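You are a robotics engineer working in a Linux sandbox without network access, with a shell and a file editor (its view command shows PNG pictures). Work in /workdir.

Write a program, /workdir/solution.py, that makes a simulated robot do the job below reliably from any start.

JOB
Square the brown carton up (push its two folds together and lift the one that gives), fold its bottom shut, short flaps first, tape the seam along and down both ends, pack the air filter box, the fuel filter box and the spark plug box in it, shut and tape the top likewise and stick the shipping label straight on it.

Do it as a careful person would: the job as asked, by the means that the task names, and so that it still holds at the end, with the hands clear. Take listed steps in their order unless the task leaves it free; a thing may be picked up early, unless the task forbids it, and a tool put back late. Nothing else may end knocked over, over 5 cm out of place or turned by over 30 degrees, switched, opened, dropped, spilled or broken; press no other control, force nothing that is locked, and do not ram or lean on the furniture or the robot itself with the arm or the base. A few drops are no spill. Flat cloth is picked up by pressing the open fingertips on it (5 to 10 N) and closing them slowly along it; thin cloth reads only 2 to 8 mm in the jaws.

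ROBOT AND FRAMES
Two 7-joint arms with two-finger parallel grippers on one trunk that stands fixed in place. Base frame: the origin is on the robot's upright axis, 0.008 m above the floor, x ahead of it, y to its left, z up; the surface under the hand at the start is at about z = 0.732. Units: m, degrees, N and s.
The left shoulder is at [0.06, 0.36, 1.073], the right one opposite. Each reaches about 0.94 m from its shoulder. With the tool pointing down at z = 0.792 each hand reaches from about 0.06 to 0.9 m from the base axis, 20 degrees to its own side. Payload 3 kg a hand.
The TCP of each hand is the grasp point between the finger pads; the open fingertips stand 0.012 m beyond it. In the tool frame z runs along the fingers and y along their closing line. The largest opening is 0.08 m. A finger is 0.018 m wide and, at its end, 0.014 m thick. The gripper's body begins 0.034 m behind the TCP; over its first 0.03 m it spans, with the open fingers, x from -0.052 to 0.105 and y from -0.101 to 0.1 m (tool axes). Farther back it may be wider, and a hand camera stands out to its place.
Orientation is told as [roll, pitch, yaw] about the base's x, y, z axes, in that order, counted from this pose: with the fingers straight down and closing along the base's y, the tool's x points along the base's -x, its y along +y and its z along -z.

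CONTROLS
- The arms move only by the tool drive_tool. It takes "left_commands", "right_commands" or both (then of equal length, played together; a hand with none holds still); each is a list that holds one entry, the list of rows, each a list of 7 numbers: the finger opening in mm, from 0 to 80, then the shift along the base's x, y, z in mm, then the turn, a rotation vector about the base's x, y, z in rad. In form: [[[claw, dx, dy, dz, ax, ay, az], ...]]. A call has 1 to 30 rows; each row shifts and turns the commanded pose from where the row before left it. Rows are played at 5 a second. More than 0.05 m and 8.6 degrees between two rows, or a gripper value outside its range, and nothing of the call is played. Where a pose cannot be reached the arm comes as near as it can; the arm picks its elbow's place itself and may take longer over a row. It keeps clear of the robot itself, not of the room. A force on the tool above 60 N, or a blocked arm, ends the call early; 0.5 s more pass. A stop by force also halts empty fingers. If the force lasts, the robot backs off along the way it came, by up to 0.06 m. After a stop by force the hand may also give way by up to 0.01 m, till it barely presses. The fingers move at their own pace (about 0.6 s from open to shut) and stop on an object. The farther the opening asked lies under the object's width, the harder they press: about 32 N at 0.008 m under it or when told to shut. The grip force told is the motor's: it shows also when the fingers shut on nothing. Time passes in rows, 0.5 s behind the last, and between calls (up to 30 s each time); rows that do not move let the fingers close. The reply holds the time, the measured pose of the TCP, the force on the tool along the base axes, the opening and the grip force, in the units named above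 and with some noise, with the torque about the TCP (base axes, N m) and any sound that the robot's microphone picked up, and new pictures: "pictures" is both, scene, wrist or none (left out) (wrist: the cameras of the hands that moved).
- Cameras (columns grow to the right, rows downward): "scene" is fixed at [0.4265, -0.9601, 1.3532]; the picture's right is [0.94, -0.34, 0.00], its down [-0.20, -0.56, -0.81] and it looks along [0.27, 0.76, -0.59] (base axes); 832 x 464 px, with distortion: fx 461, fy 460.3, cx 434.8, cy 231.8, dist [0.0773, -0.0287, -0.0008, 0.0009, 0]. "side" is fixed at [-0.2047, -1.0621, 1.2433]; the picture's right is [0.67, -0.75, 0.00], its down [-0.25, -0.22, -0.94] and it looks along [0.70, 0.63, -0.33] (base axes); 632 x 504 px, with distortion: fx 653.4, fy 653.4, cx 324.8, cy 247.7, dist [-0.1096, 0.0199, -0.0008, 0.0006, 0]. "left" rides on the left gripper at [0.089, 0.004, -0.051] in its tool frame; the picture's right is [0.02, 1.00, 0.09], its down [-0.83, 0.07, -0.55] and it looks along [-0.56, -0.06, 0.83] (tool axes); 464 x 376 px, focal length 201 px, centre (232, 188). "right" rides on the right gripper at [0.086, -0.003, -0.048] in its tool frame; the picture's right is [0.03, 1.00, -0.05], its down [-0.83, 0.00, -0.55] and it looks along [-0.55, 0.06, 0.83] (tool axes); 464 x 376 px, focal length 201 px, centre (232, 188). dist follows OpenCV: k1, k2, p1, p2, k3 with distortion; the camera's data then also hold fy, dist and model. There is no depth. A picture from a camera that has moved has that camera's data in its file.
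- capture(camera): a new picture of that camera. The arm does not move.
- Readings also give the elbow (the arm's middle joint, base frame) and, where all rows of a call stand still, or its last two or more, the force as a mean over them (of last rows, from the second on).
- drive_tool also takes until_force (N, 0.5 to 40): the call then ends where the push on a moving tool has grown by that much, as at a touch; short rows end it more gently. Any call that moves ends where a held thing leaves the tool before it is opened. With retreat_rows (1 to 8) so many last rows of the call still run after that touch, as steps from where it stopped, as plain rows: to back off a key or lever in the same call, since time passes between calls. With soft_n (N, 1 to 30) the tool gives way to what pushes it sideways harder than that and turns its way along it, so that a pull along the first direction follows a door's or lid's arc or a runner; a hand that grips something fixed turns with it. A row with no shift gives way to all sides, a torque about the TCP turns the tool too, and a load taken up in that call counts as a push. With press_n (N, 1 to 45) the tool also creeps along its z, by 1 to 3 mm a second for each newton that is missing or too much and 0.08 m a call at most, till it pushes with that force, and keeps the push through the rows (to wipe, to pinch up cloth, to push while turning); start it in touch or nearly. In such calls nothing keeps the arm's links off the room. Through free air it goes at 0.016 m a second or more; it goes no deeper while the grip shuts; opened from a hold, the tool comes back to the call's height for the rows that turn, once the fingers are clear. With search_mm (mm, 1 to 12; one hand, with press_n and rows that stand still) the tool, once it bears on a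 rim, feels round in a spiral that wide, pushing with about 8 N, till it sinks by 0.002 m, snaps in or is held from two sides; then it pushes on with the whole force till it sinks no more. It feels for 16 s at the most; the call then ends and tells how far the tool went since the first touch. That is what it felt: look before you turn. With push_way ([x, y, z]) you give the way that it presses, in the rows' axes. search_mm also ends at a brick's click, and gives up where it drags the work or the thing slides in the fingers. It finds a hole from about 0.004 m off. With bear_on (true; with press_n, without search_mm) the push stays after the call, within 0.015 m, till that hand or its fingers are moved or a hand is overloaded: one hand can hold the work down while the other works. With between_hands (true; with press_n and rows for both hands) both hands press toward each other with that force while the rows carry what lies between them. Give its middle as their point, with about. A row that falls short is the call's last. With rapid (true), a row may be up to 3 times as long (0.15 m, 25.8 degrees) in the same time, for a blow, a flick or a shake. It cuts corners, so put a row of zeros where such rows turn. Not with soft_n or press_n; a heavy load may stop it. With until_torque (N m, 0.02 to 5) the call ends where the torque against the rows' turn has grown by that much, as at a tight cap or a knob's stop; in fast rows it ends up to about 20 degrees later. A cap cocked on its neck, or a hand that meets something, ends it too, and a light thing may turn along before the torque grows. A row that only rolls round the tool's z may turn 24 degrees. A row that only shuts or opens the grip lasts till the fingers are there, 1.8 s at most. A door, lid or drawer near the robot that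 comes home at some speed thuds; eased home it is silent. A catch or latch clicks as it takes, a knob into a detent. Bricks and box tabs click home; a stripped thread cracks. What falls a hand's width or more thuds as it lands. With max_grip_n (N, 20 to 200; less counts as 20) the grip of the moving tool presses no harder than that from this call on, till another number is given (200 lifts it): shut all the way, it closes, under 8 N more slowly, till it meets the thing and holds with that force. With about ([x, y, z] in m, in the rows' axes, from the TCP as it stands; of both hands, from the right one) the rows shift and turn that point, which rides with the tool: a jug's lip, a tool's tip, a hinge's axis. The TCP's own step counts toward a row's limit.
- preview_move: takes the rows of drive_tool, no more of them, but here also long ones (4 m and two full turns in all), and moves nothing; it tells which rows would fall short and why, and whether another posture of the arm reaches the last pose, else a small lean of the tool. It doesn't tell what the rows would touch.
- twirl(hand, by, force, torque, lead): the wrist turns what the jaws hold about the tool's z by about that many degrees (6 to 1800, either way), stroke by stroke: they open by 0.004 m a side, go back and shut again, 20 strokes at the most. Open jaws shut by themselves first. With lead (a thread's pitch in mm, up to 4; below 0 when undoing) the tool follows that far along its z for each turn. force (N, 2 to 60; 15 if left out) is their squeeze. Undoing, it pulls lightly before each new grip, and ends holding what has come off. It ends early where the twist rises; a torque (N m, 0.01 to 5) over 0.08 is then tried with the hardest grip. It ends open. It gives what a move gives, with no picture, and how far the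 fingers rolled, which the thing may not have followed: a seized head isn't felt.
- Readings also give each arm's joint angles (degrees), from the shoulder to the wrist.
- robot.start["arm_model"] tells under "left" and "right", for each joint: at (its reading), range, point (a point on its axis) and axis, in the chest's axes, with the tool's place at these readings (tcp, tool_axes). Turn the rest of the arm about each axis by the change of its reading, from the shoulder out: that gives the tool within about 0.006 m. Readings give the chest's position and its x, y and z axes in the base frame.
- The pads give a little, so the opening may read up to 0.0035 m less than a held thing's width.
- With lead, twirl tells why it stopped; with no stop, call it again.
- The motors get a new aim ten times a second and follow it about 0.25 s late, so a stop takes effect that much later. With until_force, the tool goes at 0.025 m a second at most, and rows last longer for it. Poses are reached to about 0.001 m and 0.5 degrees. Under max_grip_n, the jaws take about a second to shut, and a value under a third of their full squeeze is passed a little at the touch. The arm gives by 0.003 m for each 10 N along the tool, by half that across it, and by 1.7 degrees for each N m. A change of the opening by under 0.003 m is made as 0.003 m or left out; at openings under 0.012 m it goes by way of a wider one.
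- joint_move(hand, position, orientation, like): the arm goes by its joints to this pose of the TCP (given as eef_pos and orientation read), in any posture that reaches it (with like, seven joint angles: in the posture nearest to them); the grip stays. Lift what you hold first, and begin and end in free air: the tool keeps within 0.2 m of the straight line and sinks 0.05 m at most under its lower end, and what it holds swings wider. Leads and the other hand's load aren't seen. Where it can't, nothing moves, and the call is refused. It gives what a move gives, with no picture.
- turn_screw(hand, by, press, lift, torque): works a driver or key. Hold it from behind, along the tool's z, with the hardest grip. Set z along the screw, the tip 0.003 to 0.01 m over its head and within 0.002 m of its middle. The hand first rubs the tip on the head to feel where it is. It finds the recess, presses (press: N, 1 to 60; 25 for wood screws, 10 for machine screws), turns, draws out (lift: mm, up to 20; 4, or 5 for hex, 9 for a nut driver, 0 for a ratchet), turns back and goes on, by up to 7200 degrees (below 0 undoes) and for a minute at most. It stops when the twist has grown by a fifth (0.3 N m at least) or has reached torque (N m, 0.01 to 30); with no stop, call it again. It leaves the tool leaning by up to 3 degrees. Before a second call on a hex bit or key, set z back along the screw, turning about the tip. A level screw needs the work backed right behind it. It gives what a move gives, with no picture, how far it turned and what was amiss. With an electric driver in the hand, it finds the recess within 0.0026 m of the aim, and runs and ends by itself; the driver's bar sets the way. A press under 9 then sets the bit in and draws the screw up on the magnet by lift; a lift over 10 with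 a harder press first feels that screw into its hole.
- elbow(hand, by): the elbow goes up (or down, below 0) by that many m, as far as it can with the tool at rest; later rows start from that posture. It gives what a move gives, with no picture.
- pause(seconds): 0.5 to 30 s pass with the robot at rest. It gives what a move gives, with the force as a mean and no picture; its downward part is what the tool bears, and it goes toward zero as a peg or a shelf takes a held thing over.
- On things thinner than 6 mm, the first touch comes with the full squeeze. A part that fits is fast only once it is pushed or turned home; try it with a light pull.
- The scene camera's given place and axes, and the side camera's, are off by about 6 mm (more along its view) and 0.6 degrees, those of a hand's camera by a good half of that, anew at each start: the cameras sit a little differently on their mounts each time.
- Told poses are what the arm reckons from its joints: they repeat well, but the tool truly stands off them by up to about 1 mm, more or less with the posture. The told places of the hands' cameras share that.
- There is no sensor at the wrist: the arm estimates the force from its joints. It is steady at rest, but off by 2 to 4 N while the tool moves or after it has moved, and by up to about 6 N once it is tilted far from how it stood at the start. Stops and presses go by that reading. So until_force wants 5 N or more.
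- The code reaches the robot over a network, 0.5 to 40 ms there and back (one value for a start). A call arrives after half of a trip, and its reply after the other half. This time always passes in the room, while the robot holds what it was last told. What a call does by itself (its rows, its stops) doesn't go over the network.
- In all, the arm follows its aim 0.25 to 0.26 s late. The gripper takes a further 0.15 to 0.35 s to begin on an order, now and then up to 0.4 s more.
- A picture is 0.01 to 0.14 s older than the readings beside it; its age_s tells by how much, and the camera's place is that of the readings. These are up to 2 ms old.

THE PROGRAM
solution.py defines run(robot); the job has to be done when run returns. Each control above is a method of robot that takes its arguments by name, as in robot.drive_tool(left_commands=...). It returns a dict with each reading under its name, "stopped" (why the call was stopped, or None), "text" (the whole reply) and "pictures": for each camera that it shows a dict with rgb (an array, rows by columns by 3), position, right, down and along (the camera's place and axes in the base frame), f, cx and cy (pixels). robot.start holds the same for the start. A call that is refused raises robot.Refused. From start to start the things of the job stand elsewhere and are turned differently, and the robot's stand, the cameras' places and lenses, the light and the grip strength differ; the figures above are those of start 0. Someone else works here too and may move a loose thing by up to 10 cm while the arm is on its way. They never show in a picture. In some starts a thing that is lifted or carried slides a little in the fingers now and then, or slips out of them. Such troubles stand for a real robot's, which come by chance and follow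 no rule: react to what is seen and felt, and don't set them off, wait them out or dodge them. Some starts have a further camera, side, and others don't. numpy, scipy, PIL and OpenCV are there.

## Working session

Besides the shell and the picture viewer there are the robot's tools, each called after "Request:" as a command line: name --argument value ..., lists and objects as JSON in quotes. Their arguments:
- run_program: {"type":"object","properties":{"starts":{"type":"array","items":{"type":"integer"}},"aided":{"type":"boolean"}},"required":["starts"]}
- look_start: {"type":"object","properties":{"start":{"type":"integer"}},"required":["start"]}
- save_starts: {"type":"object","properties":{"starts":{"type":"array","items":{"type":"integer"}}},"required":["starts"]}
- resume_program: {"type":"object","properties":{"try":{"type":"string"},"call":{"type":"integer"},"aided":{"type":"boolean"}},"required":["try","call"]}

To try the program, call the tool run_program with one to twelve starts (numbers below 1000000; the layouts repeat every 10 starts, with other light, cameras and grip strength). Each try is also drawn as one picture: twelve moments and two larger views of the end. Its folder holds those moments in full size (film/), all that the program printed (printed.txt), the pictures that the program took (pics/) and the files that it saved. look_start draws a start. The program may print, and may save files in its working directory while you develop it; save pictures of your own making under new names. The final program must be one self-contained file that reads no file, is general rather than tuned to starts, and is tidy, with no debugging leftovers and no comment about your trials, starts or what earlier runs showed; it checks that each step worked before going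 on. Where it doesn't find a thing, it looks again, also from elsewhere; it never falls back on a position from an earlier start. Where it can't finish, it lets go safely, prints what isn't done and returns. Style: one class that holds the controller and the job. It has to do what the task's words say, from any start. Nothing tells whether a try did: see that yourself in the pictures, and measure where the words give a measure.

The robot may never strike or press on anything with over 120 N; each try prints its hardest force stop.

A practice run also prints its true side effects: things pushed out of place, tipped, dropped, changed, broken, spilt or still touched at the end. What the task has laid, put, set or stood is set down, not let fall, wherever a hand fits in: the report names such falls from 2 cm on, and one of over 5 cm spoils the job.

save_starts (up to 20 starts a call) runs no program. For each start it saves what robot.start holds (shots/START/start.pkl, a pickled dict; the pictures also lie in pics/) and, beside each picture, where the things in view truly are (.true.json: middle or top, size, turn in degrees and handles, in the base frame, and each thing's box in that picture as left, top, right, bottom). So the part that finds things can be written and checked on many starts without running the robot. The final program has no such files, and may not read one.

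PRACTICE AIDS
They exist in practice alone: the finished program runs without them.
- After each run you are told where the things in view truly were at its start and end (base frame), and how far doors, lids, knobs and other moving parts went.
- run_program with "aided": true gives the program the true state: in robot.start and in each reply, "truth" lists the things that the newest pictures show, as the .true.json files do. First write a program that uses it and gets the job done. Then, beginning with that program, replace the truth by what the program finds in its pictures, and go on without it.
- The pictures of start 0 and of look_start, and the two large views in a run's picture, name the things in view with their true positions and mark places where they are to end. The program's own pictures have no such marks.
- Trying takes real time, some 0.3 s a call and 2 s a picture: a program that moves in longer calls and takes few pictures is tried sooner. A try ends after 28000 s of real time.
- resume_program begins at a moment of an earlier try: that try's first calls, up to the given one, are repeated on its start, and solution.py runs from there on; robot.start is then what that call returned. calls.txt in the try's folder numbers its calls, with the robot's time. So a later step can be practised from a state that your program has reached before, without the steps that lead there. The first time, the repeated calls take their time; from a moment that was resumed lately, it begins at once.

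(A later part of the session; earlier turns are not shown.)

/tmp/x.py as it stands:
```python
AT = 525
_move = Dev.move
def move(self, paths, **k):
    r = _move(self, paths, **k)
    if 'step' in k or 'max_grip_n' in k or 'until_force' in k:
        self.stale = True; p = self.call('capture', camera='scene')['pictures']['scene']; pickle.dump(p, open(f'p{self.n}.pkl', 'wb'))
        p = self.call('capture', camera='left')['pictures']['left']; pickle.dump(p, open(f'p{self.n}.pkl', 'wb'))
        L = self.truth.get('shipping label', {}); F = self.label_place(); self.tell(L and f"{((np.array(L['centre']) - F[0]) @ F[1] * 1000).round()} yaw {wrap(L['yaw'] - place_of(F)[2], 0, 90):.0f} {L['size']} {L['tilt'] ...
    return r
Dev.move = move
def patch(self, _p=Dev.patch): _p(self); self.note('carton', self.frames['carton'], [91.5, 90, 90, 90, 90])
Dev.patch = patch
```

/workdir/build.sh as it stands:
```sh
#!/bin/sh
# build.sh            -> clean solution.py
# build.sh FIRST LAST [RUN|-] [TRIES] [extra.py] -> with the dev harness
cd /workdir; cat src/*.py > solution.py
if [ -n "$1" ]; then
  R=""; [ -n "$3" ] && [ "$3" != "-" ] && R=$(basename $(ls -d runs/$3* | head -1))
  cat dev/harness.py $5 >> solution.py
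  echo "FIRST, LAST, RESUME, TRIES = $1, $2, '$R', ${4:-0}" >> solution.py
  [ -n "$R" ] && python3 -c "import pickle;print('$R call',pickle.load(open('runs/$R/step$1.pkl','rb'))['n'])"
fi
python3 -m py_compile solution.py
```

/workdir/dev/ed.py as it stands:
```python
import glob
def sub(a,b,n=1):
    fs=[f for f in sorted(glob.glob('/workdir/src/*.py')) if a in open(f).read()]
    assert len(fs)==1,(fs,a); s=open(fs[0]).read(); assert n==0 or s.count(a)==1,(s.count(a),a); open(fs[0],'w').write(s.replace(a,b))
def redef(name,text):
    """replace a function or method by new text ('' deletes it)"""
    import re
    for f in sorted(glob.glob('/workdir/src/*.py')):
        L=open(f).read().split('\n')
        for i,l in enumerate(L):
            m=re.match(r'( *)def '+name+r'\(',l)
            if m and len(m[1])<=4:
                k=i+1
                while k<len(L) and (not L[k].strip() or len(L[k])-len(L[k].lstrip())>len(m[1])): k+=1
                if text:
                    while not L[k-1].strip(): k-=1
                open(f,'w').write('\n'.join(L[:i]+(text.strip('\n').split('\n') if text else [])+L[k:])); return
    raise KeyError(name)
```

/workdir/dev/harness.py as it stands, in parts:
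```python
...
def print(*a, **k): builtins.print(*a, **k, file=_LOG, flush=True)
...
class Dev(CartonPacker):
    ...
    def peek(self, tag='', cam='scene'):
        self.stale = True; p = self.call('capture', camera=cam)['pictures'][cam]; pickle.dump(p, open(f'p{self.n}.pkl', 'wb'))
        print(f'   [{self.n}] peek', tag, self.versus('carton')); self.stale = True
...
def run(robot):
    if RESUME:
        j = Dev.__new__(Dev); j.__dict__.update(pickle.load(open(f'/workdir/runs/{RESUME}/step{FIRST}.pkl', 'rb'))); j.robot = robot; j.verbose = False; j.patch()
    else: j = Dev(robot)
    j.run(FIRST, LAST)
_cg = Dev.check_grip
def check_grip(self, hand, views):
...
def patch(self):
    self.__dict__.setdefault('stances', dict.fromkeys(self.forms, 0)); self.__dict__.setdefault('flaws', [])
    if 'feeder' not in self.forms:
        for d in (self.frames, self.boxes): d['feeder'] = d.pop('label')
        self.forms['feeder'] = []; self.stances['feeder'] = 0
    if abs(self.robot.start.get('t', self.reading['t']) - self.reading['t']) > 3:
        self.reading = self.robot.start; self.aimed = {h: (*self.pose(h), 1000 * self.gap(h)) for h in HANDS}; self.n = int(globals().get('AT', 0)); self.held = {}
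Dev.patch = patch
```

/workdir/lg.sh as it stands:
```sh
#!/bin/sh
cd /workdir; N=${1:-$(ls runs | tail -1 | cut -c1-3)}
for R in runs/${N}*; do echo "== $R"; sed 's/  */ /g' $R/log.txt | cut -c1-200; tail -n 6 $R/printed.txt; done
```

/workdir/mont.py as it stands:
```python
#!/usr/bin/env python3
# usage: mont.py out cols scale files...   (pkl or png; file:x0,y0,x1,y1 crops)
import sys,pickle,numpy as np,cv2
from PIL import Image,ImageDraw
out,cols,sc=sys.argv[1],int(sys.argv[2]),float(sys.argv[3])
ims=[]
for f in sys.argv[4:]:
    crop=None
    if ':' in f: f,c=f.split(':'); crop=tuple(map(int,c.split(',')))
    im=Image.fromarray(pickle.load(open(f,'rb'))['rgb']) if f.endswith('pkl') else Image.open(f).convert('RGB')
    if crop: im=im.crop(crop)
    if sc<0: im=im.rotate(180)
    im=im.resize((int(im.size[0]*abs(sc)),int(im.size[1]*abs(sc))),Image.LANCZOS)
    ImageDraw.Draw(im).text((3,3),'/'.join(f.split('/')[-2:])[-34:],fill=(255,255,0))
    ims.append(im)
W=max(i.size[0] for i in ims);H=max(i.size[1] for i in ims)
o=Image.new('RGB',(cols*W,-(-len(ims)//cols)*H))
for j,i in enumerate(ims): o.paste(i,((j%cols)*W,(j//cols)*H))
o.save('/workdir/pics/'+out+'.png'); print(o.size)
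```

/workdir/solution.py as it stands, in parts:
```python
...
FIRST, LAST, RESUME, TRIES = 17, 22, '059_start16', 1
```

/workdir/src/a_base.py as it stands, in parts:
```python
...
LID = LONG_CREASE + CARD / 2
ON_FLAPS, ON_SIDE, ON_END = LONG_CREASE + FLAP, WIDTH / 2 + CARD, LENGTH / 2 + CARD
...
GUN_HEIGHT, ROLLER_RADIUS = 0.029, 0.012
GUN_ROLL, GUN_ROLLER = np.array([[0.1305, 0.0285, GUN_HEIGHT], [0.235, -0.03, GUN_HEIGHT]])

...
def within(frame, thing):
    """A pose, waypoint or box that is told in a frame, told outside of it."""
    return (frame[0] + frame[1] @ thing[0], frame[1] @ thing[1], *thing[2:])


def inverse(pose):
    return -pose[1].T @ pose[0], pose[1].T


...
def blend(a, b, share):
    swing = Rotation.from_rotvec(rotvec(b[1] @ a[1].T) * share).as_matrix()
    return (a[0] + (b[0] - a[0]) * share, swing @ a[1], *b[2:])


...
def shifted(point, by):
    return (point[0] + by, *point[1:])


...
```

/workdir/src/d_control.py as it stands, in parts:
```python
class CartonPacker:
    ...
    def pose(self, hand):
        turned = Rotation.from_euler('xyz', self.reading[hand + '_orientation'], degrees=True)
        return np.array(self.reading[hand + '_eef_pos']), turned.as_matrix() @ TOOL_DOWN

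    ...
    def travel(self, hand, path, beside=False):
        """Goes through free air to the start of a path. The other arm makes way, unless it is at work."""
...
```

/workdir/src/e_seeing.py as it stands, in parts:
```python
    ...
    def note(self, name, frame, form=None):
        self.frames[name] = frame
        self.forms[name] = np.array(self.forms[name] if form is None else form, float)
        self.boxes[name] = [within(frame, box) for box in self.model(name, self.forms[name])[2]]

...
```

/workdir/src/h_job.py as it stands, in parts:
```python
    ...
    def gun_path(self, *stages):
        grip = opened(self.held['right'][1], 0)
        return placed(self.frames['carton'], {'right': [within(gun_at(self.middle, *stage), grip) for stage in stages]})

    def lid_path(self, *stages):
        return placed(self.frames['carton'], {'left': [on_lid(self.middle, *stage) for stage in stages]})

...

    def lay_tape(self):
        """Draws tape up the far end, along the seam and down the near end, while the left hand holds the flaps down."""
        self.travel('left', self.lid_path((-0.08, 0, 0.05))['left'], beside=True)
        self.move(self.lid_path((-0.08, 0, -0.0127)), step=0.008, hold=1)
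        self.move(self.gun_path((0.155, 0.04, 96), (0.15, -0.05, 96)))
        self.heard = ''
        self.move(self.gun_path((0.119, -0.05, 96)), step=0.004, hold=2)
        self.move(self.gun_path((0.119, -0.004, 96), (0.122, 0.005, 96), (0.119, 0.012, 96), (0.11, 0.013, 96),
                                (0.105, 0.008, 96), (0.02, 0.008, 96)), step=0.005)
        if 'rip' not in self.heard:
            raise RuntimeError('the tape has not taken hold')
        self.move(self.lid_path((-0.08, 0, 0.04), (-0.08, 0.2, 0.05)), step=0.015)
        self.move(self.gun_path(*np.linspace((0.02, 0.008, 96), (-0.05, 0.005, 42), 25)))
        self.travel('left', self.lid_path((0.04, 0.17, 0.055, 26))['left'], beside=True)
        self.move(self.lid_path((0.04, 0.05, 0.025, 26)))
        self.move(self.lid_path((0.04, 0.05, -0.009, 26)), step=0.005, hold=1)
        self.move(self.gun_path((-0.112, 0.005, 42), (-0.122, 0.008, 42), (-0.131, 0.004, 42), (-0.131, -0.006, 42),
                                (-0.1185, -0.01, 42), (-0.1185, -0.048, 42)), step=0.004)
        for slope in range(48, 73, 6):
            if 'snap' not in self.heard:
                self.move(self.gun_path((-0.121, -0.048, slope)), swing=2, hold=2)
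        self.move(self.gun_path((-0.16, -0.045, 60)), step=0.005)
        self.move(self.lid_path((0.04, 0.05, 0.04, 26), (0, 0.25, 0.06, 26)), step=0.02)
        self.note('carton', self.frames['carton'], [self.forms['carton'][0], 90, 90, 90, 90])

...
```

```bash
cd /workdir && R=runs/061_start16; python3 mont.py o 2 1.5 $R/v469.pkl $R/v471.pkl; cat dev/x3.py; ./lg.sh 055 | head -40;  ./lg.sh 056 | head -60
```

```text
(1392, 564)
_call = Dev.call
def call(self, control, **a):
    r = _call(self, control, **a)
    if control == 'drive_tool' and self.held.get('right', [0])[0] == 'gun':
        F = self.frames['carton']; G = within(inverse(F), within(self.pose('right'), inverse(self.held['right'][1])))
        p = G[0] + G[1] @ GUN_ROLLER - (self.middle + LID) * Z
        print(f"   [{self.n}] roller {(p * 1000).round(1)} psi {np.degrees(np.arctan2(-G[1][2, 0], G[1][0, 0])):.0f} F{(self.force('right') @ F[1]).round(0)} T{(self.torque('right') @ F[1]).round(1)} g{self.gap('right') * 1000:.1f} L{(self.force('left') @ F[1]).round(0)}")
    return r
Dev.call = call
== runs/055_start16
STEP 9 taping the bottom (call 217, t 462, cpu 0)
 [219] gun v[219] [0.86] [ 0.663 -0.679 23.018] [] true at [ 6. -0.3 28.6] yaw 1.0
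 [223] roller [ 328.2 -431.4 -124.1] psi 0 F[-0. -0. -5.] T[-0.1 0.2 0.1] g22.0 L[2. 3. 1.]
 [224] roller [191.7 -46.1 46.4] psi 88 F[ 1. 3. -6.] T[-0.1 0. 0.4] g22.0 L[1. 4. 0.]
 [225] roller [151.3 -0.4 75.6] psi 96 F[ 1. 3. -4.] T[ 0.1 -0.2 0.3] g22.0 L[2. 3. 0.]
 [226] roller [151.3 0. 75.1] psi 96 F[ 0. 3. -4.] T[ 0. -0.1 0.3] g22.0 L[ 1. 2. -1.]
 [228] roller [151.3 0.1 75.1] psi 96 F[ 1. 2. -4.] T[-0. -0.1 0.4] g22.0 L[-2. -0. 1.]
 [230] roller [151.4 0.1 75. ] psi 96 F[ 0. 2. -4.] T[ 0. -0.1 0.4] g22.0 L[ 0. 0. -2.]
 [232] roller [150.9 0.3 75.4] psi 96 F[-0. 1. -5.] T[-0.1 0.1 0.3] g22.0 L[2. 3. 1.]
 [235] carton v[233, 235] [0.84, 0.84] [ 0.638 -0.137 -9.515] [88.4 55.1 91. 54.1 90. ] true th 88.3 at [ -0.1 0.8 125.6] yaw 0.1 tilt 0.0 flaps [53, 93, 53, 96]
 [237] roller [150.9 1.9 75.4] psi 96 F[ 1. 2. -5.] T[-0.1 0.1 0.5] g22.0 L[2. 1. 2.]
 [238] roller [150.8 1.7 75.6] psi 96 F[ 1. 2. -5.] T[-0.1 0.1 0.5] g22.0 L[-2. 0. 21.]
 [239] roller [150.7 1.4 -49.4] psi 96 F[ 1. 2. -4.] T[-0.2 0.1 0.6] g22.0 L[-2. -0. 20.]
 [240] roller [129.2 -0.6 -50.3] psi 94 F[ 7. 3. -4.] T[-0. -1.2 0.3] g22.0 L[-2. 0. 21.]
 [241] drive_tool F20 ['heard: rip, rip, rip, rip, rip']
 [241] roller [43.8 0.6 17.1] psi 97 F[ 3. 3. 10.] T[-0. 0.4 0.5] g22.0 L[-1. -0. 20.]
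 [242] drive_tool F20 ['heard: rip']
 [242] roller [18.2 0.6 17.1] psi 97 F[ 4. 3. 11.] T[-0.1 0.6 0.6] g22.0 L[-1. -0. 20.]
 [243] roller [17.9 1.4 17.1] psi 97 F[ 3. 3. 11.] T[-0. 0.6 0.5] g22.0 L[0. 0. 1.]
 [244] drive_tool F8 ['heard: rip, rip']
 [244] roller [-41.8 -0. 17.1] psi 39 F[3. 3. 7.] T[-0. -1.3 0.5] g21.8 L[0. 2. 0.]
 [246] roller [-42. -0. 17.1] psi 39 F[2. 3. 8.] T[-0.1 -1.2 0.4] g21.8 L[ 0. 2. -0.]
 [247] roller [-42.2 -0.4 16.9] psi 39 F[2. 2. 7.] T[-0.1 -1.2 0.4] g21.8 L[-4. 1. 15.]
 [248] drive_tool F14 ['heard: rip, rip, rip']
 [248] roller [-125.9 0. -22. ] psi 43 F[-3. 3. -4.] T[-0. 0.9 0.5] g22.0 L[-1. -0. 14.]
 [249] drive_tool F14 ['heard: rip']
 [249] roller [-125.7 -0.1 -48.4] psi 43 F[-3. 3. -2.] T[-0.2 1.1 0.5] g22.0 L[-0. -0. 14.]
 [250] drive_tool F14 ['heard: snap']
 [250] roller [-125.7 -1. -46.5] psi 49 F[-3. 4. -5.] T[-0.2 0.8 0.2] g22.0 L[-0. 0. 14.]
 [251] roller [-157.6 -0.2 -44.3] psi 60 F[ 0. 3. -5.] T[-0.1 0.3 0.2] g22.0 L[-1. 0. 15.]
 [252] roller [-157.4 -0.3 -44.6] psi 60 F[ 0. 2. -4.] T[-0.1 0.3 0.3] g22.0 L[ 2. 1. -1.]
 [253] roller [ 2.2 0.1 60.8] psi 90 F[ 1. 2. -5.] T[-0. 0. 0.6] g22.0 L[ 2. 2. -2.]
 [254] roller [ 329.4 -429.4 220.5] psi 1 F[ 0. 2. -6.] T[-0.6 0.2 0.2] g22.0 L[ 2. 2. -1.]
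 [255] drive_tool F2 stopped in row 6 (right hand): the held thing left the tool; the commanded pose is now the measured one ['heard: thud']
 [255] roller [ 330.1 -428.9 38.5] psi 0 F[-0. 0. -2.] T[ 0.1 -0.2 0.1] g0.0 L[ 1. -1. -0.]
tape_seam: it slipped out of the fingers
Traceback (most recent call last):
 File "solution.py", line 1478, in run
 try: self.attempt(*step, **({'tries': TRIES} if TRIES else {}))
== runs/056_start16
STEP 9 taping the bottom (call 217, t 462, cpu 0)
 [223] gun v[221, 223] [0.92] [ 0.669 -0.677 23.406] [] true at [ 0. -0.4 28.6] yaw 0.6
 [225] gun v[225] [0.9] [ 0.669 -0.677 24.006] [] true at [-0.4 -0.2 28.6] yaw -0.0
 [229] roller [ 330.5 -423.5 -124.1] psi 0 F[ 1. -0. -5.] T[-0.3 0.2 0.2] g22.0 L[2. 3. 0.]
 [230] roller [190.9 -46.5 46.7] psi 88 F[-0. 3. -4.] T[-0.1 0.1 0.3] g22.0 L[ 0. 2. -1.]
 [231] roller [150.7 -0.5 75.4] psi 96 F[ 2. 2. -5.] T[-0.1 0.1 0.3] g22.0 L[ 0. 2. -1.]
 [235] carton v[233, 235] [0.86] [ 0.638 -0.137 -9.504] [88.5 55. 90.9 54. 90. ] true th 88.3 at [ -0.1 0.5 125.6] yaw 0.1 tilt 0.0 flaps [53, 93, 53, 96]
 [237] grip v[237] [0.88, 0.88, 0.88] [-0. 0. 0.3] 0.3
 [239] roller [149.2 1. 75.6] psi 96 F[ 1. 2. -5.] T[0.1 0.1 0.6] g22.0 L[1. 1. 2.]
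 [240] roller [148.9 0.9 75.9] psi 96 F[ 1. 2. -5.] T[0. 0.1 0.6] g22.0 L[-1. 1. 22.]
 [241] roller [149. 0.6 -49.1] psi 96 F[ 2. 3. -4.] T[-0.1 -0. 0.7] g22.0 L[-0. 0. 22.]
 [242] roller [128.8 -1.5 -49.9] psi 94 F[ 9. 4. -5.] T[ 0.1 -1.2 0.6] g22.0 L[-1. 0. 23.]
 [243] roller [42.6 0.4 11.1] psi 96 F[2. 3. 3.] T[-0.1 0.2 0.5] g22.0 L[-1. -0. 22.]
 [244] roller [18.1 -0.4 11.1] psi 96 F[3. 3. 2.] T[0.3 0.3 0.6] g22.0 L[-2. -0. 22.]
 [245] roller [17.7 -0.5 11.1] psi 97 F[2. 3. 3.] T[0.2 0.4 0.5] g22.0 L[ 1. 1. -2.]
 [246] roller [-43.9 -1. 13.5] psi 40 F[2. 3. 5.] T[ 0.1 -1.1 0.4] g21.8 L[ 0. 1. -0.]
 [248] roller [-44.1 -0.8 13.4] psi 40 F[2. 3. 5.] T[-0. -1.2 0.4] g21.8 L[2. 2. 0.]
 [249] roller [-44. -1.4 13.6] psi 40 F[3. 3. 4.] T[-0. -1.1 0.4] g21.8 L[-3. 3. 15.]
 [250] roller [-123.5 -0.2 -19.6] psi 43 F[-1. 4. -4.] T[0.1 0.4 0.4] g22.0 L[-2. 2. 15.]
 [251] roller [-123.3 -2.1 -45.7] psi 42 F[-2. 3. -3.] T[-0.2 0.7 0.4] g22.0 L[-2. 2. 16.]
 [252] roller [-123.1 -1.3 -43.7] psi 48 F[ 1. 2. -5.] T[-0.1 0.4 0.4] g22.0 L[-2. 2. 15.]
 [253] drive_tool F15 ['heard: snap']
 [253] roller [-125.9 -2.1 -45.3] psi 54 F[-2. 2. -5.] T[-0. 0.5 0.2] g22.0 L[-1. 2. 15.]
 [254] roller [-158.8 -0.9 -44.7] psi 60 F[ 1. 2. -5.] T[-0. 0.2 0.4] g22.0 L[-1. 2. 15.]
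 [255] roller [-158. -0.7 -44.4] psi 60 F[ 1. 2. -5.] T[-0.1 0.1 0.4] g22.0 L[ 1. 1. -2.]
 [256] roller [-157.8 -1.1 70.4] psi 60 F[ 1. 2. -5.] T[-0. 0.2 0.4] g22.0 L[ 2. 2. -1.]
 [257] roller [ 330.1 -392. 269.9] psi -3 F[-1. 2. -6.] T[-0.5 0.1 0.1] g22.0 L[ 0. 3. -0.]
 [258] roller [ 334.2 -425.6 262.6] psi -0 F[-0. 1. -6.] T[-0.3 0.3 0.1] g22.0 L[ 0. 2. -0.]
 [259] roller [ 335. -426.5 -103. ] psi -0 F[ 0. 1. -5.] T[-0.3 0. 0.1] g22.0 L[ 0. 2. -1.]
 [260] roller [ 334.5 -426.9 -147.8] psi -0 F[-0. -0. -3.] T[-0.4 0.1 0.2] g22.0 L[ 1. 1. -0.]
 [261] roller [ 334.1 -426.1 -149.4] psi -0 F[ 0. -1. -2.] T[ 0. -0.2 0.3] g60.0 L[ 1. 1. -0.]
 [263] gun v[263] [0.94] [ 0.672 -0.677 23.286] [] true at [-0.6 -0.1 28.6] yaw -0.3
 [268] carton v[265, 268] [0.85, 0.85] [ 0.639 -0.137 -9.226] [88.3 90. 90. 89.8 90. ] true th 88.3 at [ 0.7 -0.1 125.5] yaw -0.0 tilt 0.0 flaps [90, 93, 90, 96]
END (call 268, t 570, cpu 2)
```

View /workdir/pics/o.png

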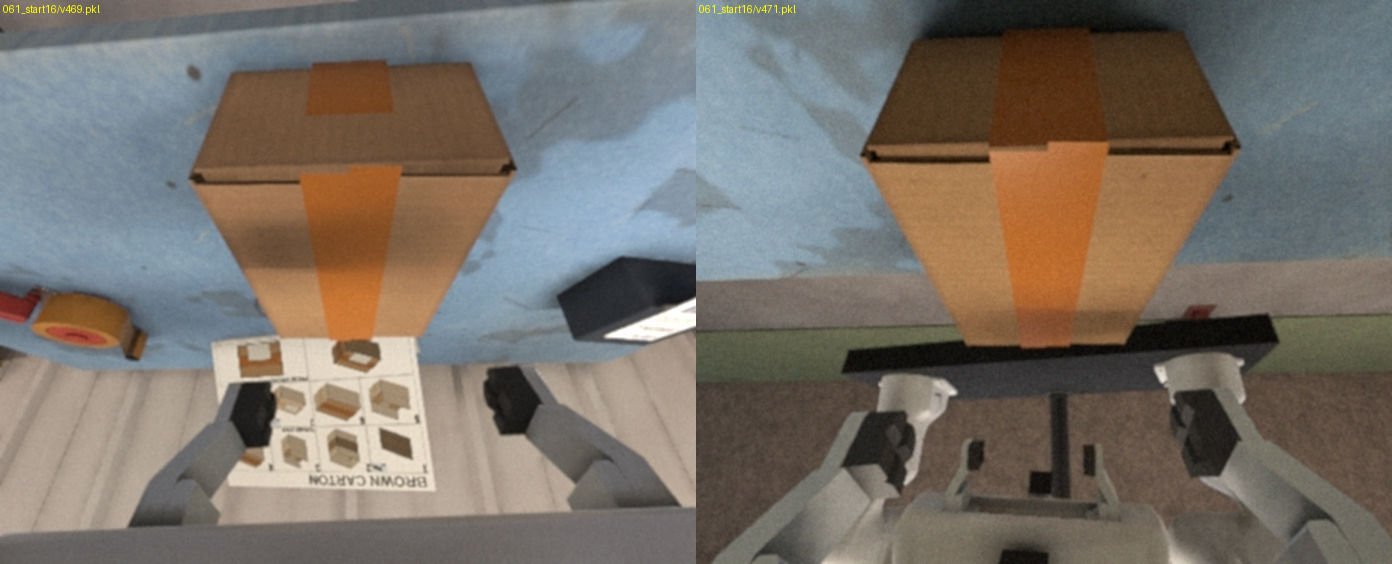

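```bash
cd /workdir && sed -n 20,60p runs/061_start16/calls.txt | cut -c1-150 | head -5; grep -n "^4[45][0-9]" runs/061_start16/calls.txt | cut -c1-120; cat dev/e22.py | head -60
```

```text
20 42.1 s capture
21 43.0 s drive_tool
22 44.7 s drive_tool
23 47.5 s drive_tool
24 48.6 s drive_tool
440:440 978.2 s joint_move
441:441 978.3 s capture
442:442 980.3 s joint_move
443:443 981.8 s drive_tool
444:444 984.1 s drive_tool
445:445 985.5 s drive_tool
446:446 988.0 s drive_tool
447:447 994.5 s drive_tool
448:448 996.0 s drive_tool
449:449 1000.2 s drive_tool
450:450 1005.7 s drive_tool
451:451 1008.0 s joint_move
452:452 1009.3 s drive_tool
453:453 1011.5 s drive_tool
454:454 1018.0 s drive_tool
455:455 1020.3 s drive_tool
456:456 1021.8 s drive_tool
457:457 1023.4 s drive_tool
458:458 1024.9 s drive_tool
459:459 1028.2 s drive_tool
def run(robot):
    b = Bot(robot); restore(b, '037_start16', 112); H, t = b.S['H'], b.S['t']; w = np.cross(t, Z)
    GP = lambda s, dz, psi: gun_pose(b, H + t * s + dz * Z, t, psi)
    b.go(right=GP(0.16, -0.045, 60), step=0.005, hold=2); rep(b, 'off')
    b.go(left=[(b.cmd['left'][0] + 0.05 * Z, None), (b.cmd['left'][0] + 0.07 * Z + 0.2 * Y - 0.1 * X, None)], step=0.02)
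    b.go(right=[GP(0.16, 0.04, 60), GP(0.0, 0.05, 90)]); b.go(right=(b.cmd['right'][0] - 0.15 * w, None))
    Hd, G = b.S['home']; P = Hd + G @ b.S['gp']; R = G @ b.S['gR']
    b.go(right=[([0.75, -0.45, 0.95], rot(Z, -90) @ b.S['gR']), (P + 0.1 * Z, R)]); b.go(right=(P + 0.001 * Z, R), step=0.01); rep(b, 'home')
    b.go(right=(P, R, 60), hold=2); b.go(right=(P + 0.2 * Z, R, 80)); b.snap('right', 'g')
    jmq(b, 'left', H + 0.15 * t + 0.03 * Z, frame(-Z - 0.3 * t, t)); b.snap('left', 'near')
    b.go(left=(H + 0.1 * t + 0.25 * w + 0.1 * Z, None))
    jmq(b, 'right', H - 0.10 * t + 0.03 * Z, frame(-Z, -t)); b.snap('right', 'far')
    b.go(right=(H - 0.2 * w + 0.1 * Z, None))
    carton_frame(b, name='s'); mark(b, 'taped')
```

```bash
cd /workdir && python3 - <<'EOF'
s=open('dev/harness.py').read()
s=s.replace('''def run(robot):
    if RESUME:''','''class Tape:
    """Records the replies; with AT, first plays those of the earlier run up to that call."""
    def __init__(self, robot):
        self.robot, self.start, self.Refused, self.out, self.old = robot, robot.start, robot.Refused, open('replies.pkl', 'wb'), []
    def load(self, n):
        f = open(f'/workdir/runs/{RESUME}/replies.pkl', 'rb')
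        while True:
            try: e = pickle.load(f)
            except EOFError: break
            if n < e[0] <= AT: self.old.append(e)
    def __getattr__(self, control):
        def call(**a):
            if self.old:
                _, c, r = self.old.pop(0); assert c == control, (self.job.n, c, control)
            else:
                try: r = getattr(self.robot, control)(**a)
                except self.Refused as e: r = str(e)
            pickle.dump((self.job.n, control, r), self.out); self.out.flush()
            if isinstance(r, str): raise self.Refused(r)
            return r
        return call
def run(robot):
    robot = Tape(robot)
    if RESUME:''')
s=s.replace('''    j.run(FIRST, LAST)
''','''    robot.job = j
    if AT: robot.load(j.n)
    j.run(FIRST, LAST)
''')
i=s.index("    if abs(self.robot.start.get('t'"); k=s.index("Dev.patch = patch")
s=s[:i]+s[k:]
open('dev/harness.py','w').write(s)
s=open('build.sh').read()
s=s.replace('''echo "FIRST, LAST, RESUME, TRIES = $1, $2, '$R', ${4:-0}"''','''echo "FIRST, LAST, RESUME, TRIES, AT = $1, $2, '$R', ${4:-0}, ${AT:-0}"''')
open('build.sh','w').write(s)
EOF
cat dev/x3.py > /tmp/x.py; cat >> /tmp/x.py <<'EOF'
_move = Dev.move
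def move(self, paths, **k):
    if k.get('step') == 0.004 and len(paths.get('right', ())) > 3:
        for p in paths['right']:
            a = self.aimed['right']; n = int(np.ceil(np.linalg.norm(p[0] - a[0]) / 0.02))
            for i in range(n): _move(self, {'right': [blend(a, p, (i + 1) / n)]}, **k)
            self.peek()
        return False
    return _move(self, paths, **k)
Dev.move = move
EOF
./build.sh 17 17 059 1 /tmp/x.py
```

```text
059_start16 call 421
```

Request:
resume_program --try "059_start16" --call 421 --aided true

```text
start 16: the program ran to its end; ended at 1053 s after 65 calls; force stops 0; side effects: spark plug box was dropped, not set down; spark plug box was let fall 18 cm into its place; picture: runs/062_start16/film.png
truly, at the start (base frame, m): brown carton middle [0.703, -0.138, 0.747], turned -86.0 degrees; air filter box middle [0.68, 0.252, 0.765], turned 167.0 degrees; brown carton inside top [0.658, -0.141, 0.824], turned -86.0 degrees; fuel filter box middle [0.796, 0.106, 0.765], turned 158.0 degrees; spark plug box middle [0.667, 0.14, 0.759], turned 64.0 degrees; shipping label middle [0.857, 0.215, 0.821], turned -112.0 degrees; brown carton back bottom flap middle [0.625, -0.294, 0.756], turned to 0.0 degrees (shut 90.0, open 0.0); brown carton right bottom flap middle [0.632, -0.328, 0.75], turned to -0.0 degrees (shut 90.0, open 0.0); brown carton back wall middle [0.714, -0.287, 0.756], turned to 178.0 degrees (shut 90.0, open 0.0); brown carton right wall middle [0.716, -0.322, 0.75], turned to 2.0 degrees (shut 90.0, open 0.0); brown carton front bottom flap middle [0.614, -0.144, 0.747], turned to 0.0 degrees (shut 90.0, open 0.0); brown carton left bottom flap middle [0.616, -0.109, 0.754],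 turned to 0.0 degrees (shut 90.0, open 0.0); brown carton back top flap middle [0.802, -0.281, 0.756], turned to 0.0 degrees (shut 90.0, open 0.0); brown carton left wall middle [0.7, -0.103, 0.754], turned to 2.0 degrees (shut 90.0, open 0.0); brown carton right top flap middle [0.801, -0.316, 0.75], turned to -0.0 degrees (shut 90.0, open 0.0); label feeder middle [0.881, 0.205, 0.783], turned -112.0 degrees
truly, at the end (base frame, m): brown carton middle [0.629, -0.21, 0.798], turned 167.0 degrees; spark plug box middle [0.759, 0.339, 0.759], turned 64.0 degrees; shipping label middle [0.857, 0.215, 0.821], turned -112.0 degrees; brown carton left top flap middle [0.715, -0.152, 0.844], turned to 91.5 degrees (shut 90.0, open 0.0); brown carton right top flap middle [0.572, -0.118, 0.842], turned to 94.2 degrees (shut 90.0, open 0.0); brown carton front top flap middle [0.637, -0.173, 0.848], turned to 90.4 degrees (shut 90.0, open 0.0); brown carton back top flap middle [0.65, -0.097, 0.848], turned to 90.4 degrees (shut 90.0, open 0.0); brown carton left wall middle [0.753, -0.159, 0.798], turned to 88.3 degrees (shut 90.0, open 0.0); brown carton right wall middle [0.534, -0.11, 0.798], turned to 88.3 degrees (shut 90.0, open 0.0); brown carton back wall middle [0.658, -0.059, 0.798], turned to 91.7 degrees (shut 90.0, open 0.0); leaflet middle [1.058, -0.298, 0.878], turned -87.0 degrees; label feeder middle [0.881, 0.205, 0.783], turned -112.0 degrees
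truly, parts that move: brown carton back bottom flap turns from 90 (shut) to 0 (open) degrees: 0 at the start, 0 to 0 on the way, 0 at the end; brown carton right bottom flap turns from 90 (shut) to 0 (open) degrees: -0 at the start, -0 to -0 on the way, -0 at the end; brown carton back wall turns from 90 (shut) to 0 (open) degrees: 178 at the start, 91.7 to 178 on the way, 91.7 at the end; brown carton right wall turns from 90 (shut) to 0 (open) degrees: 2 at the start, 2 to 88.3 on the way, 88.3 at the end; brown carton front bottom flap turns from 90 (shut) to 0 (open) degrees: 0 at the start, 0 to 0 on the way, 0 at the end; brown carton left bottom flap turns from 90 (shut) to 0 (open) degrees: 0 at the start, 0 to 0 on the way, 0 at the end; brown carton back top flap turns from 90 (shut) to 0 (open) degrees: 0 at the start, 0 to 90.5 on the way, 90.4 at the end; brown carton left wall turns from 90 (shut) to 0 (open) degrees: 2 at the start, 2 to 88.3 on the way, 88.3 at the end
```

```bash
cd /workdir && ./lg.sh
```

```text
== runs/062_start16
STEP 17 taping the top (call 421, t 943, cpu 0)
 [427] gun v[425, 427] [0.92] [ 0.67 -0.677 22.498] [] true at [ 0.7 -0.5 28.6] yaw 0.5
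 [429] gun v[429] [0.87] [ 0.671 -0.676 23.416] [] true at [-0.7 -0.5 28.6] yaw -0.4
 [433] roller [ 354.7 -407.7 -51.9] psi 0 F[ 1. -2. -6.] T[-0. 0.2 -0. ] g22.0 L[ 1. 0. -2.]
 [435] roller [151.7 0.8 74.2] psi 96 F[ 1. 2. -4.] T[-0.1 0. 0.2] g22.0 L[1. 0. 1.]
 [439] carton v[437, 439] [0.85] [ 0.642 -0.135 -12.706] [91.5 55.2 90.9 54.9 90. ] true th 88.3 at [ 0.5 0.4 51.6] yaw -0.0 tilt 0.0 flaps [53, 89, 53, 94]
 [441] grip v[441] [0.88, 0.88, 0.89] [ 0.5 0. -0.1] 0.1
 [443] roller [149.9 0.1 75.6] psi 96 F[ 1. 2. -4.] T[-0.2 -0. 0.4] g22.0 L[1. 1. 2.]
 [444] roller [149.6 0.1 75.8] psi 96 F[ 1. 2. -4.] T[-0.2 -0. 0.4] g22.0 L[-4. 2. 24.]
 [445] roller [150.1 -0.2 -49.3] psi 96 F[ 1. 2. -4.] T[-0.2 0.1 0.4] g22.0 L[-4. 2. 25.]
 [446] roller [128.9 -0.6 -51. ] psi 94 F[ 8. 2. -5.] T[ 0.1 -1.1 0.5] g22.0 L[-4. 2. 24.]
 [447] roller [43.6 -0.3 10.1] psi 96 F[3. 2. 2.] T[-0.1 0.3 0.5] g22.0 L[-3. 2. 23.]
 [448] roller [17.5 0.1 10.1] psi 96 F[2. 2. 3.] T[0. 0.3 0.5] g22.0 L[-2. 2. 22.]
 [449] roller [17.2 0.1 10. ] psi 96 F[1. 1. 4.] T[-0.1 0.3 0.5] g22.0 L[3. 1. 0.]
 [450] roller [-44. -0.4 12.7] psi 40 F[3. 2. 6.] T[-0.1 -1.1 0.6] g21.8 L[3. 2. 0.]
 [452] roller [-44.8 -0.7 12.5] psi 40 F[1. 1. 7.] T[-0.2 -1.1 0.5] g21.8 L[ 2. 1. -1.]
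 [453] roller [-44.9 -0.4 12.5] psi 40 F[2. 1. 6.] T[-0.2 -1.1 0.5] g21.8 L[-3. 2. 14.]
 [454] roller [-60. 0.1 12.4] psi 40 F[4. 1. 5.] T[-0.1 -1.2 0.5] g21.8 L[-3. 2. 14.]
 [455] roller [-76.4 0.2 12.4] psi 40 F[4. 1. 4.] T[ 0. -1.1 0.5] g21.8 L[-3. 2. 14.]
 [456] roller [-91.8 0.3 12.3] psi 40 F[3. 2. 5.] T[ 0.1 -1.2 0.4] g21.8 L[-2. 2. 14.]
 [457] roller [-107.1 0.6 12. ] psi 40 F[2. 1. 5.] T[ 0.1 -1.1 0.4] g21.8 L[-3. 2. 15.]
 [458] peek true th 88.3 at [ 0.5 0.4 51.6] yaw -0.0 tilt 0.0 flaps [90, 91, 90, 94]
 [459] roller [-125.2 0.7 6.2] psi 43 F[ 2. 2. -4.] T[-0.3 0.3 0.5] g22.0 L[-3. 2. 15.]
 [460] peek true th 88.3 at [ 0.6 0.1 51.6] yaw -0.0 tilt 0.0 flaps [90, 92, 90, 94]
 [461] roller [-133.7 0.5 3.8] psi 42 F[ 2. 2. -4.] T[-0.3 0.2 0.6] g22.0 L[-4. 2. 15.]
 [462] peek true th 88.3 at [ 0.6 0.1 51.6] yaw -0.0 tilt 0.0 flaps [90, 92, 90, 94]
 [463] roller [-133.1 0.9 -6.1] psi 42 F[ 1. 3. -3.] T[-0.3 0.2 0.4] g22.0 L[-3. 2. 15.]
 [464] peek true th 88.3 at [ 0.6 0. 51.7] yaw -0.2 tilt 0.1 flaps [90, 92, 90, 94]
 [465] roller [-122.7 1.2 -11.8] psi 43 F[-1. 2. -4.] T[-0.1 0.7 0.5] g22.0 L[-2. 1. 15.]
 [466] peek true th 88.3 at [ 0.6 -0.1 51.6] yaw -0.2 tilt 0.0 flaps [90, 92, 90, 94]
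 [467] roller [-122.4 0.3 -30.4] psi 43 F[ 0. 3. -4.] T[-0.1 0.6 0.5] g22.0 L[-1. 1. 15.]
 [468] roller [-122.4 1. -49.7] psi 43 F[-0. 2. -4.] T[-0.2 0.7 0.5] g22.0 L[-1. 1. 15.]
 [469] peek true th 88.3 at [ 1.2 -0.3 51.6] yaw -0.0 tilt 0.1 flaps [90, 92, 90, 94]
 [470] drive_tool F14 ['heard: snap, rip']
 [470] roller [-123.3 0.4 -48.1] psi 48 F[ 1. 1. -5.] T[-0.1 0.2 0.3] g22.0 L[-0. 1. 14.]
 [471] roller [-161.7 0.5 -44.4] psi 60 F[ 1. 2. -6.] T[0.1 0.3 0.2] g22.0 L[ 0. 2. 14.]
 [472] roller [-161.6 0.6 -44.7] psi 60 F[ 1. 2. -6.] T[0.1 0.3 0.2] g22.0 L[3. 1. 0.]
 [473] drive_tool F5 ['heard: snap']
 [473] roller [-161.9 0.5 64.2] psi 60 F[ 1. 2. -4.] T[-0. 0.2 0.4] g22.0 L[4. 1. 1.]
 [474] roller [ 351.8 -366.6 49.7] psi -4 F[ 0. -0. -5.] T[-0.3 0.3 0.2] g22.0 L[4. 1. 0.]
 [475] roller [ 355.7 -413. 15.3] psi 0 F[ 0. -0. -5.] T[-0.4 0.2 0.1] g22.0 L[4. 1. 0.]
 [476] roller [ 355.2 -411.9 -44.6] psi -0 F[-0. -1. -5.] T[-0.2 0.1 0.2] g22.0 L[2. 2. 1.]
 [477] roller [ 355.8 -412.7 -74.7] psi -0 F[-0. -1. -4.] T[-0.2 -0. 0.1] g22.0 L[2. 1. 1.]
 [478] roller [ 354.8 -411.1 -75.9] psi -0 F[ 0. -2. -1.] T[ 0.2 -0.2 0.2] g60.0 L[2. 1. 1.]
 [480] gun v[480] [0.92] [ 0.67 -0.676 22.381] [] true at [ 0.2 -0.2 28.6] yaw 0.6
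 [484] carton v[482, 484] [0.87] [ 0.643 -0.135 -12.81 ] [91.4 92.2 89.9 92.3 90. ] true th 88.3 at [ 0.6 0.2 51.6] yaw 0.2 tilt 0.0 flaps [90, 92, 90, 94]
tape_seam: the tape does not lie as it should
 [486] drive_tool F2 ['right hand out of reach, approached as far as the arm can: row 3 (row 3: the arm is stretched; short by 0.011 m and 0.0 degrees)']
RuntimeError: the tape does not lie as it should
```

```bash
cd /workdir && R=runs/062_start16; python3 mont.py o 1 1 $R/p469.pkl; python3 - <<'EOF'
import pickle
f=open('/workdir/runs/062_start16/replies.pkl','rb')
while True:
    try: n,c,r=pickle.load(f)
    except EOFError: break
    if isinstance(r,dict) and 'heard' in r['text']: print(n,[l for l in r['text'].splitlines() if 'heard' in l],end='; ')
EOF
```

```text
(832, 464)
446 ['heard: rip']; 447 ['heard: rip, rip, rip, rip']; 448 ['heard: rip']; 450 ['heard: rip, rip, rip']; 454 ['heard: rip']; 455 ['heard: rip']; 456 ['heard: rip']; 470 ['heard: snap, rip']; 473 ['heard: snap']; 
```

View /workdir/pics/o.png

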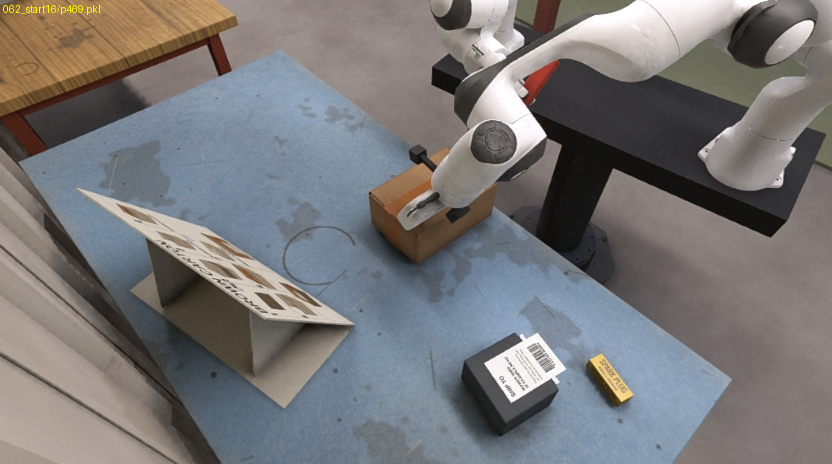

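```bash
cd /workdir && cat > /tmp/e.py <<'EOF'
exec(open('/workdir/dev/ed.py').read())
sub("[0.235, -0.03, GUN_HEIGHT]]","[0.2342, -0.0328, GUN_HEIGHT]]")
redef('lay_tape','''
    def press_roller(self, stage, axis, give):
        """Presses the roller on, along the lid (axis 0) or down (1), till the arm gives. Returns where it bears."""
        stage, lid = list(stage), shifted(self.frames['carton'], (self.middle + LID) * Z)
        for _ in range(5):
            stage[axis] += give
            self.move(self.gun_path(stage), step=0.004, hold=1)
            gun = within(inverse(lid), within(self.pose('right'), inverse(self.held['right'][1])))
            reached = (gun[0] + gun[1] @ GUN_ROLLER)[2 * axis]
            if (stage[axis] - reached) / give > 0.6:
                return reached
            stage[axis] = reached
        raise RuntimeError('the roller has not met the carton')

    def lay_tape(self):
        """Draws tape up the far end, along the seam and down the near end, while the left hand holds the flaps down."""
        self.travel('left', self.lid_path((-0.08, 0, 0.05))['left'])
        self.move(self.lid_path((-0.08, 0, -0.0127)), step=0.008, hold=1)
        self.move(self.gun_path((0.152, 0.04, 96), (0.147, -0.05, 96)))
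        self.heard = ''
        far = self.press_roller((ON_END + ROLLER_RADIUS, -0.05, 96), 0, -0.009)
        self.move(self.gun_path(*[(far + x, rise, 96) for x, rise in (
            (-0.01, -0.05), (-0.01, -0.003), (-0.007, 0.006), (-0.01, 0.013), (-0.019, 0.014))]), step=0.005)
        if 'rip' not in self.heard:
            raise RuntimeError('the tape has not taken hold')
        top = self.press_roller((far - 0.024, ROLLER_RADIUS, 96), 1, -0.004)
        self.move(self.gun_path((far - 0.026, top - 0.004, 96), (0.017, top - 0.004, 96)), step=0.005)
        self.move(self.lid_path((-0.08, 0, 0.04), (-0.08, 0.2, 0.05)), step=0.015)
        self.move(self.gun_path(*np.linspace((0.017, top - 0.004, 96), (-0.053, top - 0.007, 42), 25)))
        self.travel('left', self.lid_path((0.04, 0.17, 0.055, 26))['left'])
        self.move(self.lid_path((0.04, 0.05, 0.025, 26)))
        self.move(self.lid_path((0.04, 0.05, -0.011, 26)), step=0.005, hold=1)
        near = far - 2 * (ON_END + ROLLER_RADIUS)
        self.move(self.gun_path(*[(near + x, top + rise, 42) for x, rise in (
            (0.01, -0.007), (0, -0.004), (-0.009, -0.008), (-0.009, -0.018))]), step=0.004)
        near = self.press_roller((near, -0.009, 42), 0, 0.008)
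        self.move(self.gun_path((near + 0.008, -0.01, 42), (near + 0.008, -0.05, 42)), step=0.004)
        for slope in range(48, 73, 6):
            if not self.heard.endswith('snap'):
                self.move(self.gun_path((near + 0.003, -0.05, slope)), swing=2, hold=2)
        self.move(self.gun_path((near - 0.038, -0.045, 60)), step=0.005)
        self.move(self.lid_path((0.04, 0.05, 0.04, 26), (0, 0.25, 0.06, 26)), step=0.02)
        self.note('carton', self.frames['carton'], [self.forms['carton'][0], 90, 90, 90, 90])
''')
EOF
python3 /tmp/e.py; ./build.sh 17 22 059 1 dev/x3.py
```

```text
059_start16 call 421
```

Request:
resume_program --try "059_start16" --call 421 --aided true

```text
start 16: the program ran to its end; ended at 1174 s after 98 calls; force stops 0; side effects: spark plug box was dropped, not set down; spark plug box was let fall 18 cm into its place; picture: runs/063_start16/film.png
truly, at the start (base frame, m): brown carton middle [0.703, -0.138, 0.747], turned -86.0 degrees; air filter box middle [0.68, 0.252, 0.765], turned 167.0 degrees; brown carton inside top [0.658, -0.141, 0.824], turned -86.0 degrees; fuel filter box middle [0.796, 0.106, 0.765], turned 158.0 degrees; spark plug box middle [0.667, 0.14, 0.759], turned 64.0 degrees; shipping label middle [0.857, 0.215, 0.821], turned -112.0 degrees; brown carton back bottom flap middle [0.625, -0.294, 0.756], turned to 0.0 degrees (shut 90.0, open 0.0); brown carton right bottom flap middle [0.632, -0.328, 0.75], turned to -0.0 degrees (shut 90.0, open 0.0); brown carton back wall middle [0.714, -0.287, 0.756], turned to 178.0 degrees (shut 90.0, open 0.0); brown carton right wall middle [0.716, -0.322, 0.75], turned to 2.0 degrees (shut 90.0, open 0.0); brown carton front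 bottom flap middle [0.614, -0.144, 0.747], turned to 0.0 degrees (shut 90.0, open 0.0); brown carton left bottom flap middle [0.616, -0.109, 0.754], turned to 0.0 degrees (shut 90.0, open 0.0); brown carton back top flap middle [0.802, -0.281, 0.756], turned to 0.0 degrees (shut 90.0, open 0.0); brown carton left wall middle [0.7, -0.103, 0.754], turned to 2.0 degrees (shut 90.0, open 0.0); brown carton right top flap middle [0.801, -0.316, 0.75], turned to -0.0 degrees (shut 90.0, open 0.0); label feeder middle [0.881, 0.205, 0.783], turned -112.0 degrees
truly, at the end (base frame, m): brown carton middle [0.63, -0.21, 0.798], turned 167.0 degrees; spark plug box middle [0.759, 0.339, 0.759], turned 64.0 degrees; shipping label middle [0.647, -0.108, 0.85], turned -103.0 degrees; brown carton front top flap middle [0.639, -0.172, 0.848], turned to 90.3 degrees (shut 90.0, open 0.0); brown carton right top flap middle [0.573, -0.117, 0.842], turned to 94.2 degrees (shut 90.0, open 0.0); brown carton right wall middle [0.536, -0.11, 0.798], turned to 88.3 degrees (shut 90.0, open 0.0); brown carton left top flap middle [0.717, -0.151, 0.844], turned to 90.7 degrees (shut 90.0, open 0.0); brown carton back top flap middle [0.651, -0.096, 0.848], turned to 90.4 degrees (shut 90.0, open 0.0)
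truly, parts that move: brown carton back bottom flap turns from 90 (shut) to 0 (open) degrees: 0 at the start, 0 to 0 on the way, 0 at the end; brown carton right bottom flap turns from 90 (shut) to 0 (open) degrees: -0 at the start, -0 to -0 on the way, -0 at the end; brown carton back wall turns from 90 (shut) to 0 (open) degrees: 178 at the start, 91.7 to 178 on the way, 91.7 at the end; brown carton right wall turns from 90 (shut) to 0 (open) degrees: 2 at the start, 2 to 88.3 on the way, 88.3 at the end; brown carton front bottom flap turns from 90 (shut) to 0 (open) degrees: 0 at the start, 0 to 0 on the way, 0 at the end; brown carton left bottom flap turns from 90 (shut) to 0 (open) degrees: 0 at the start, 0 to 0 on the way, 0 at the end; brown carton back top flap turns from 90 (shut) to 0 (open) degrees: 0 at the start, 0 to 90.4 on the way, 90.4 at the end; brown carton left wall turns from 90 (shut) to 0 (open) degrees: 2 at the start, 2 to 88.3 on the way, 88.3 at the end
```

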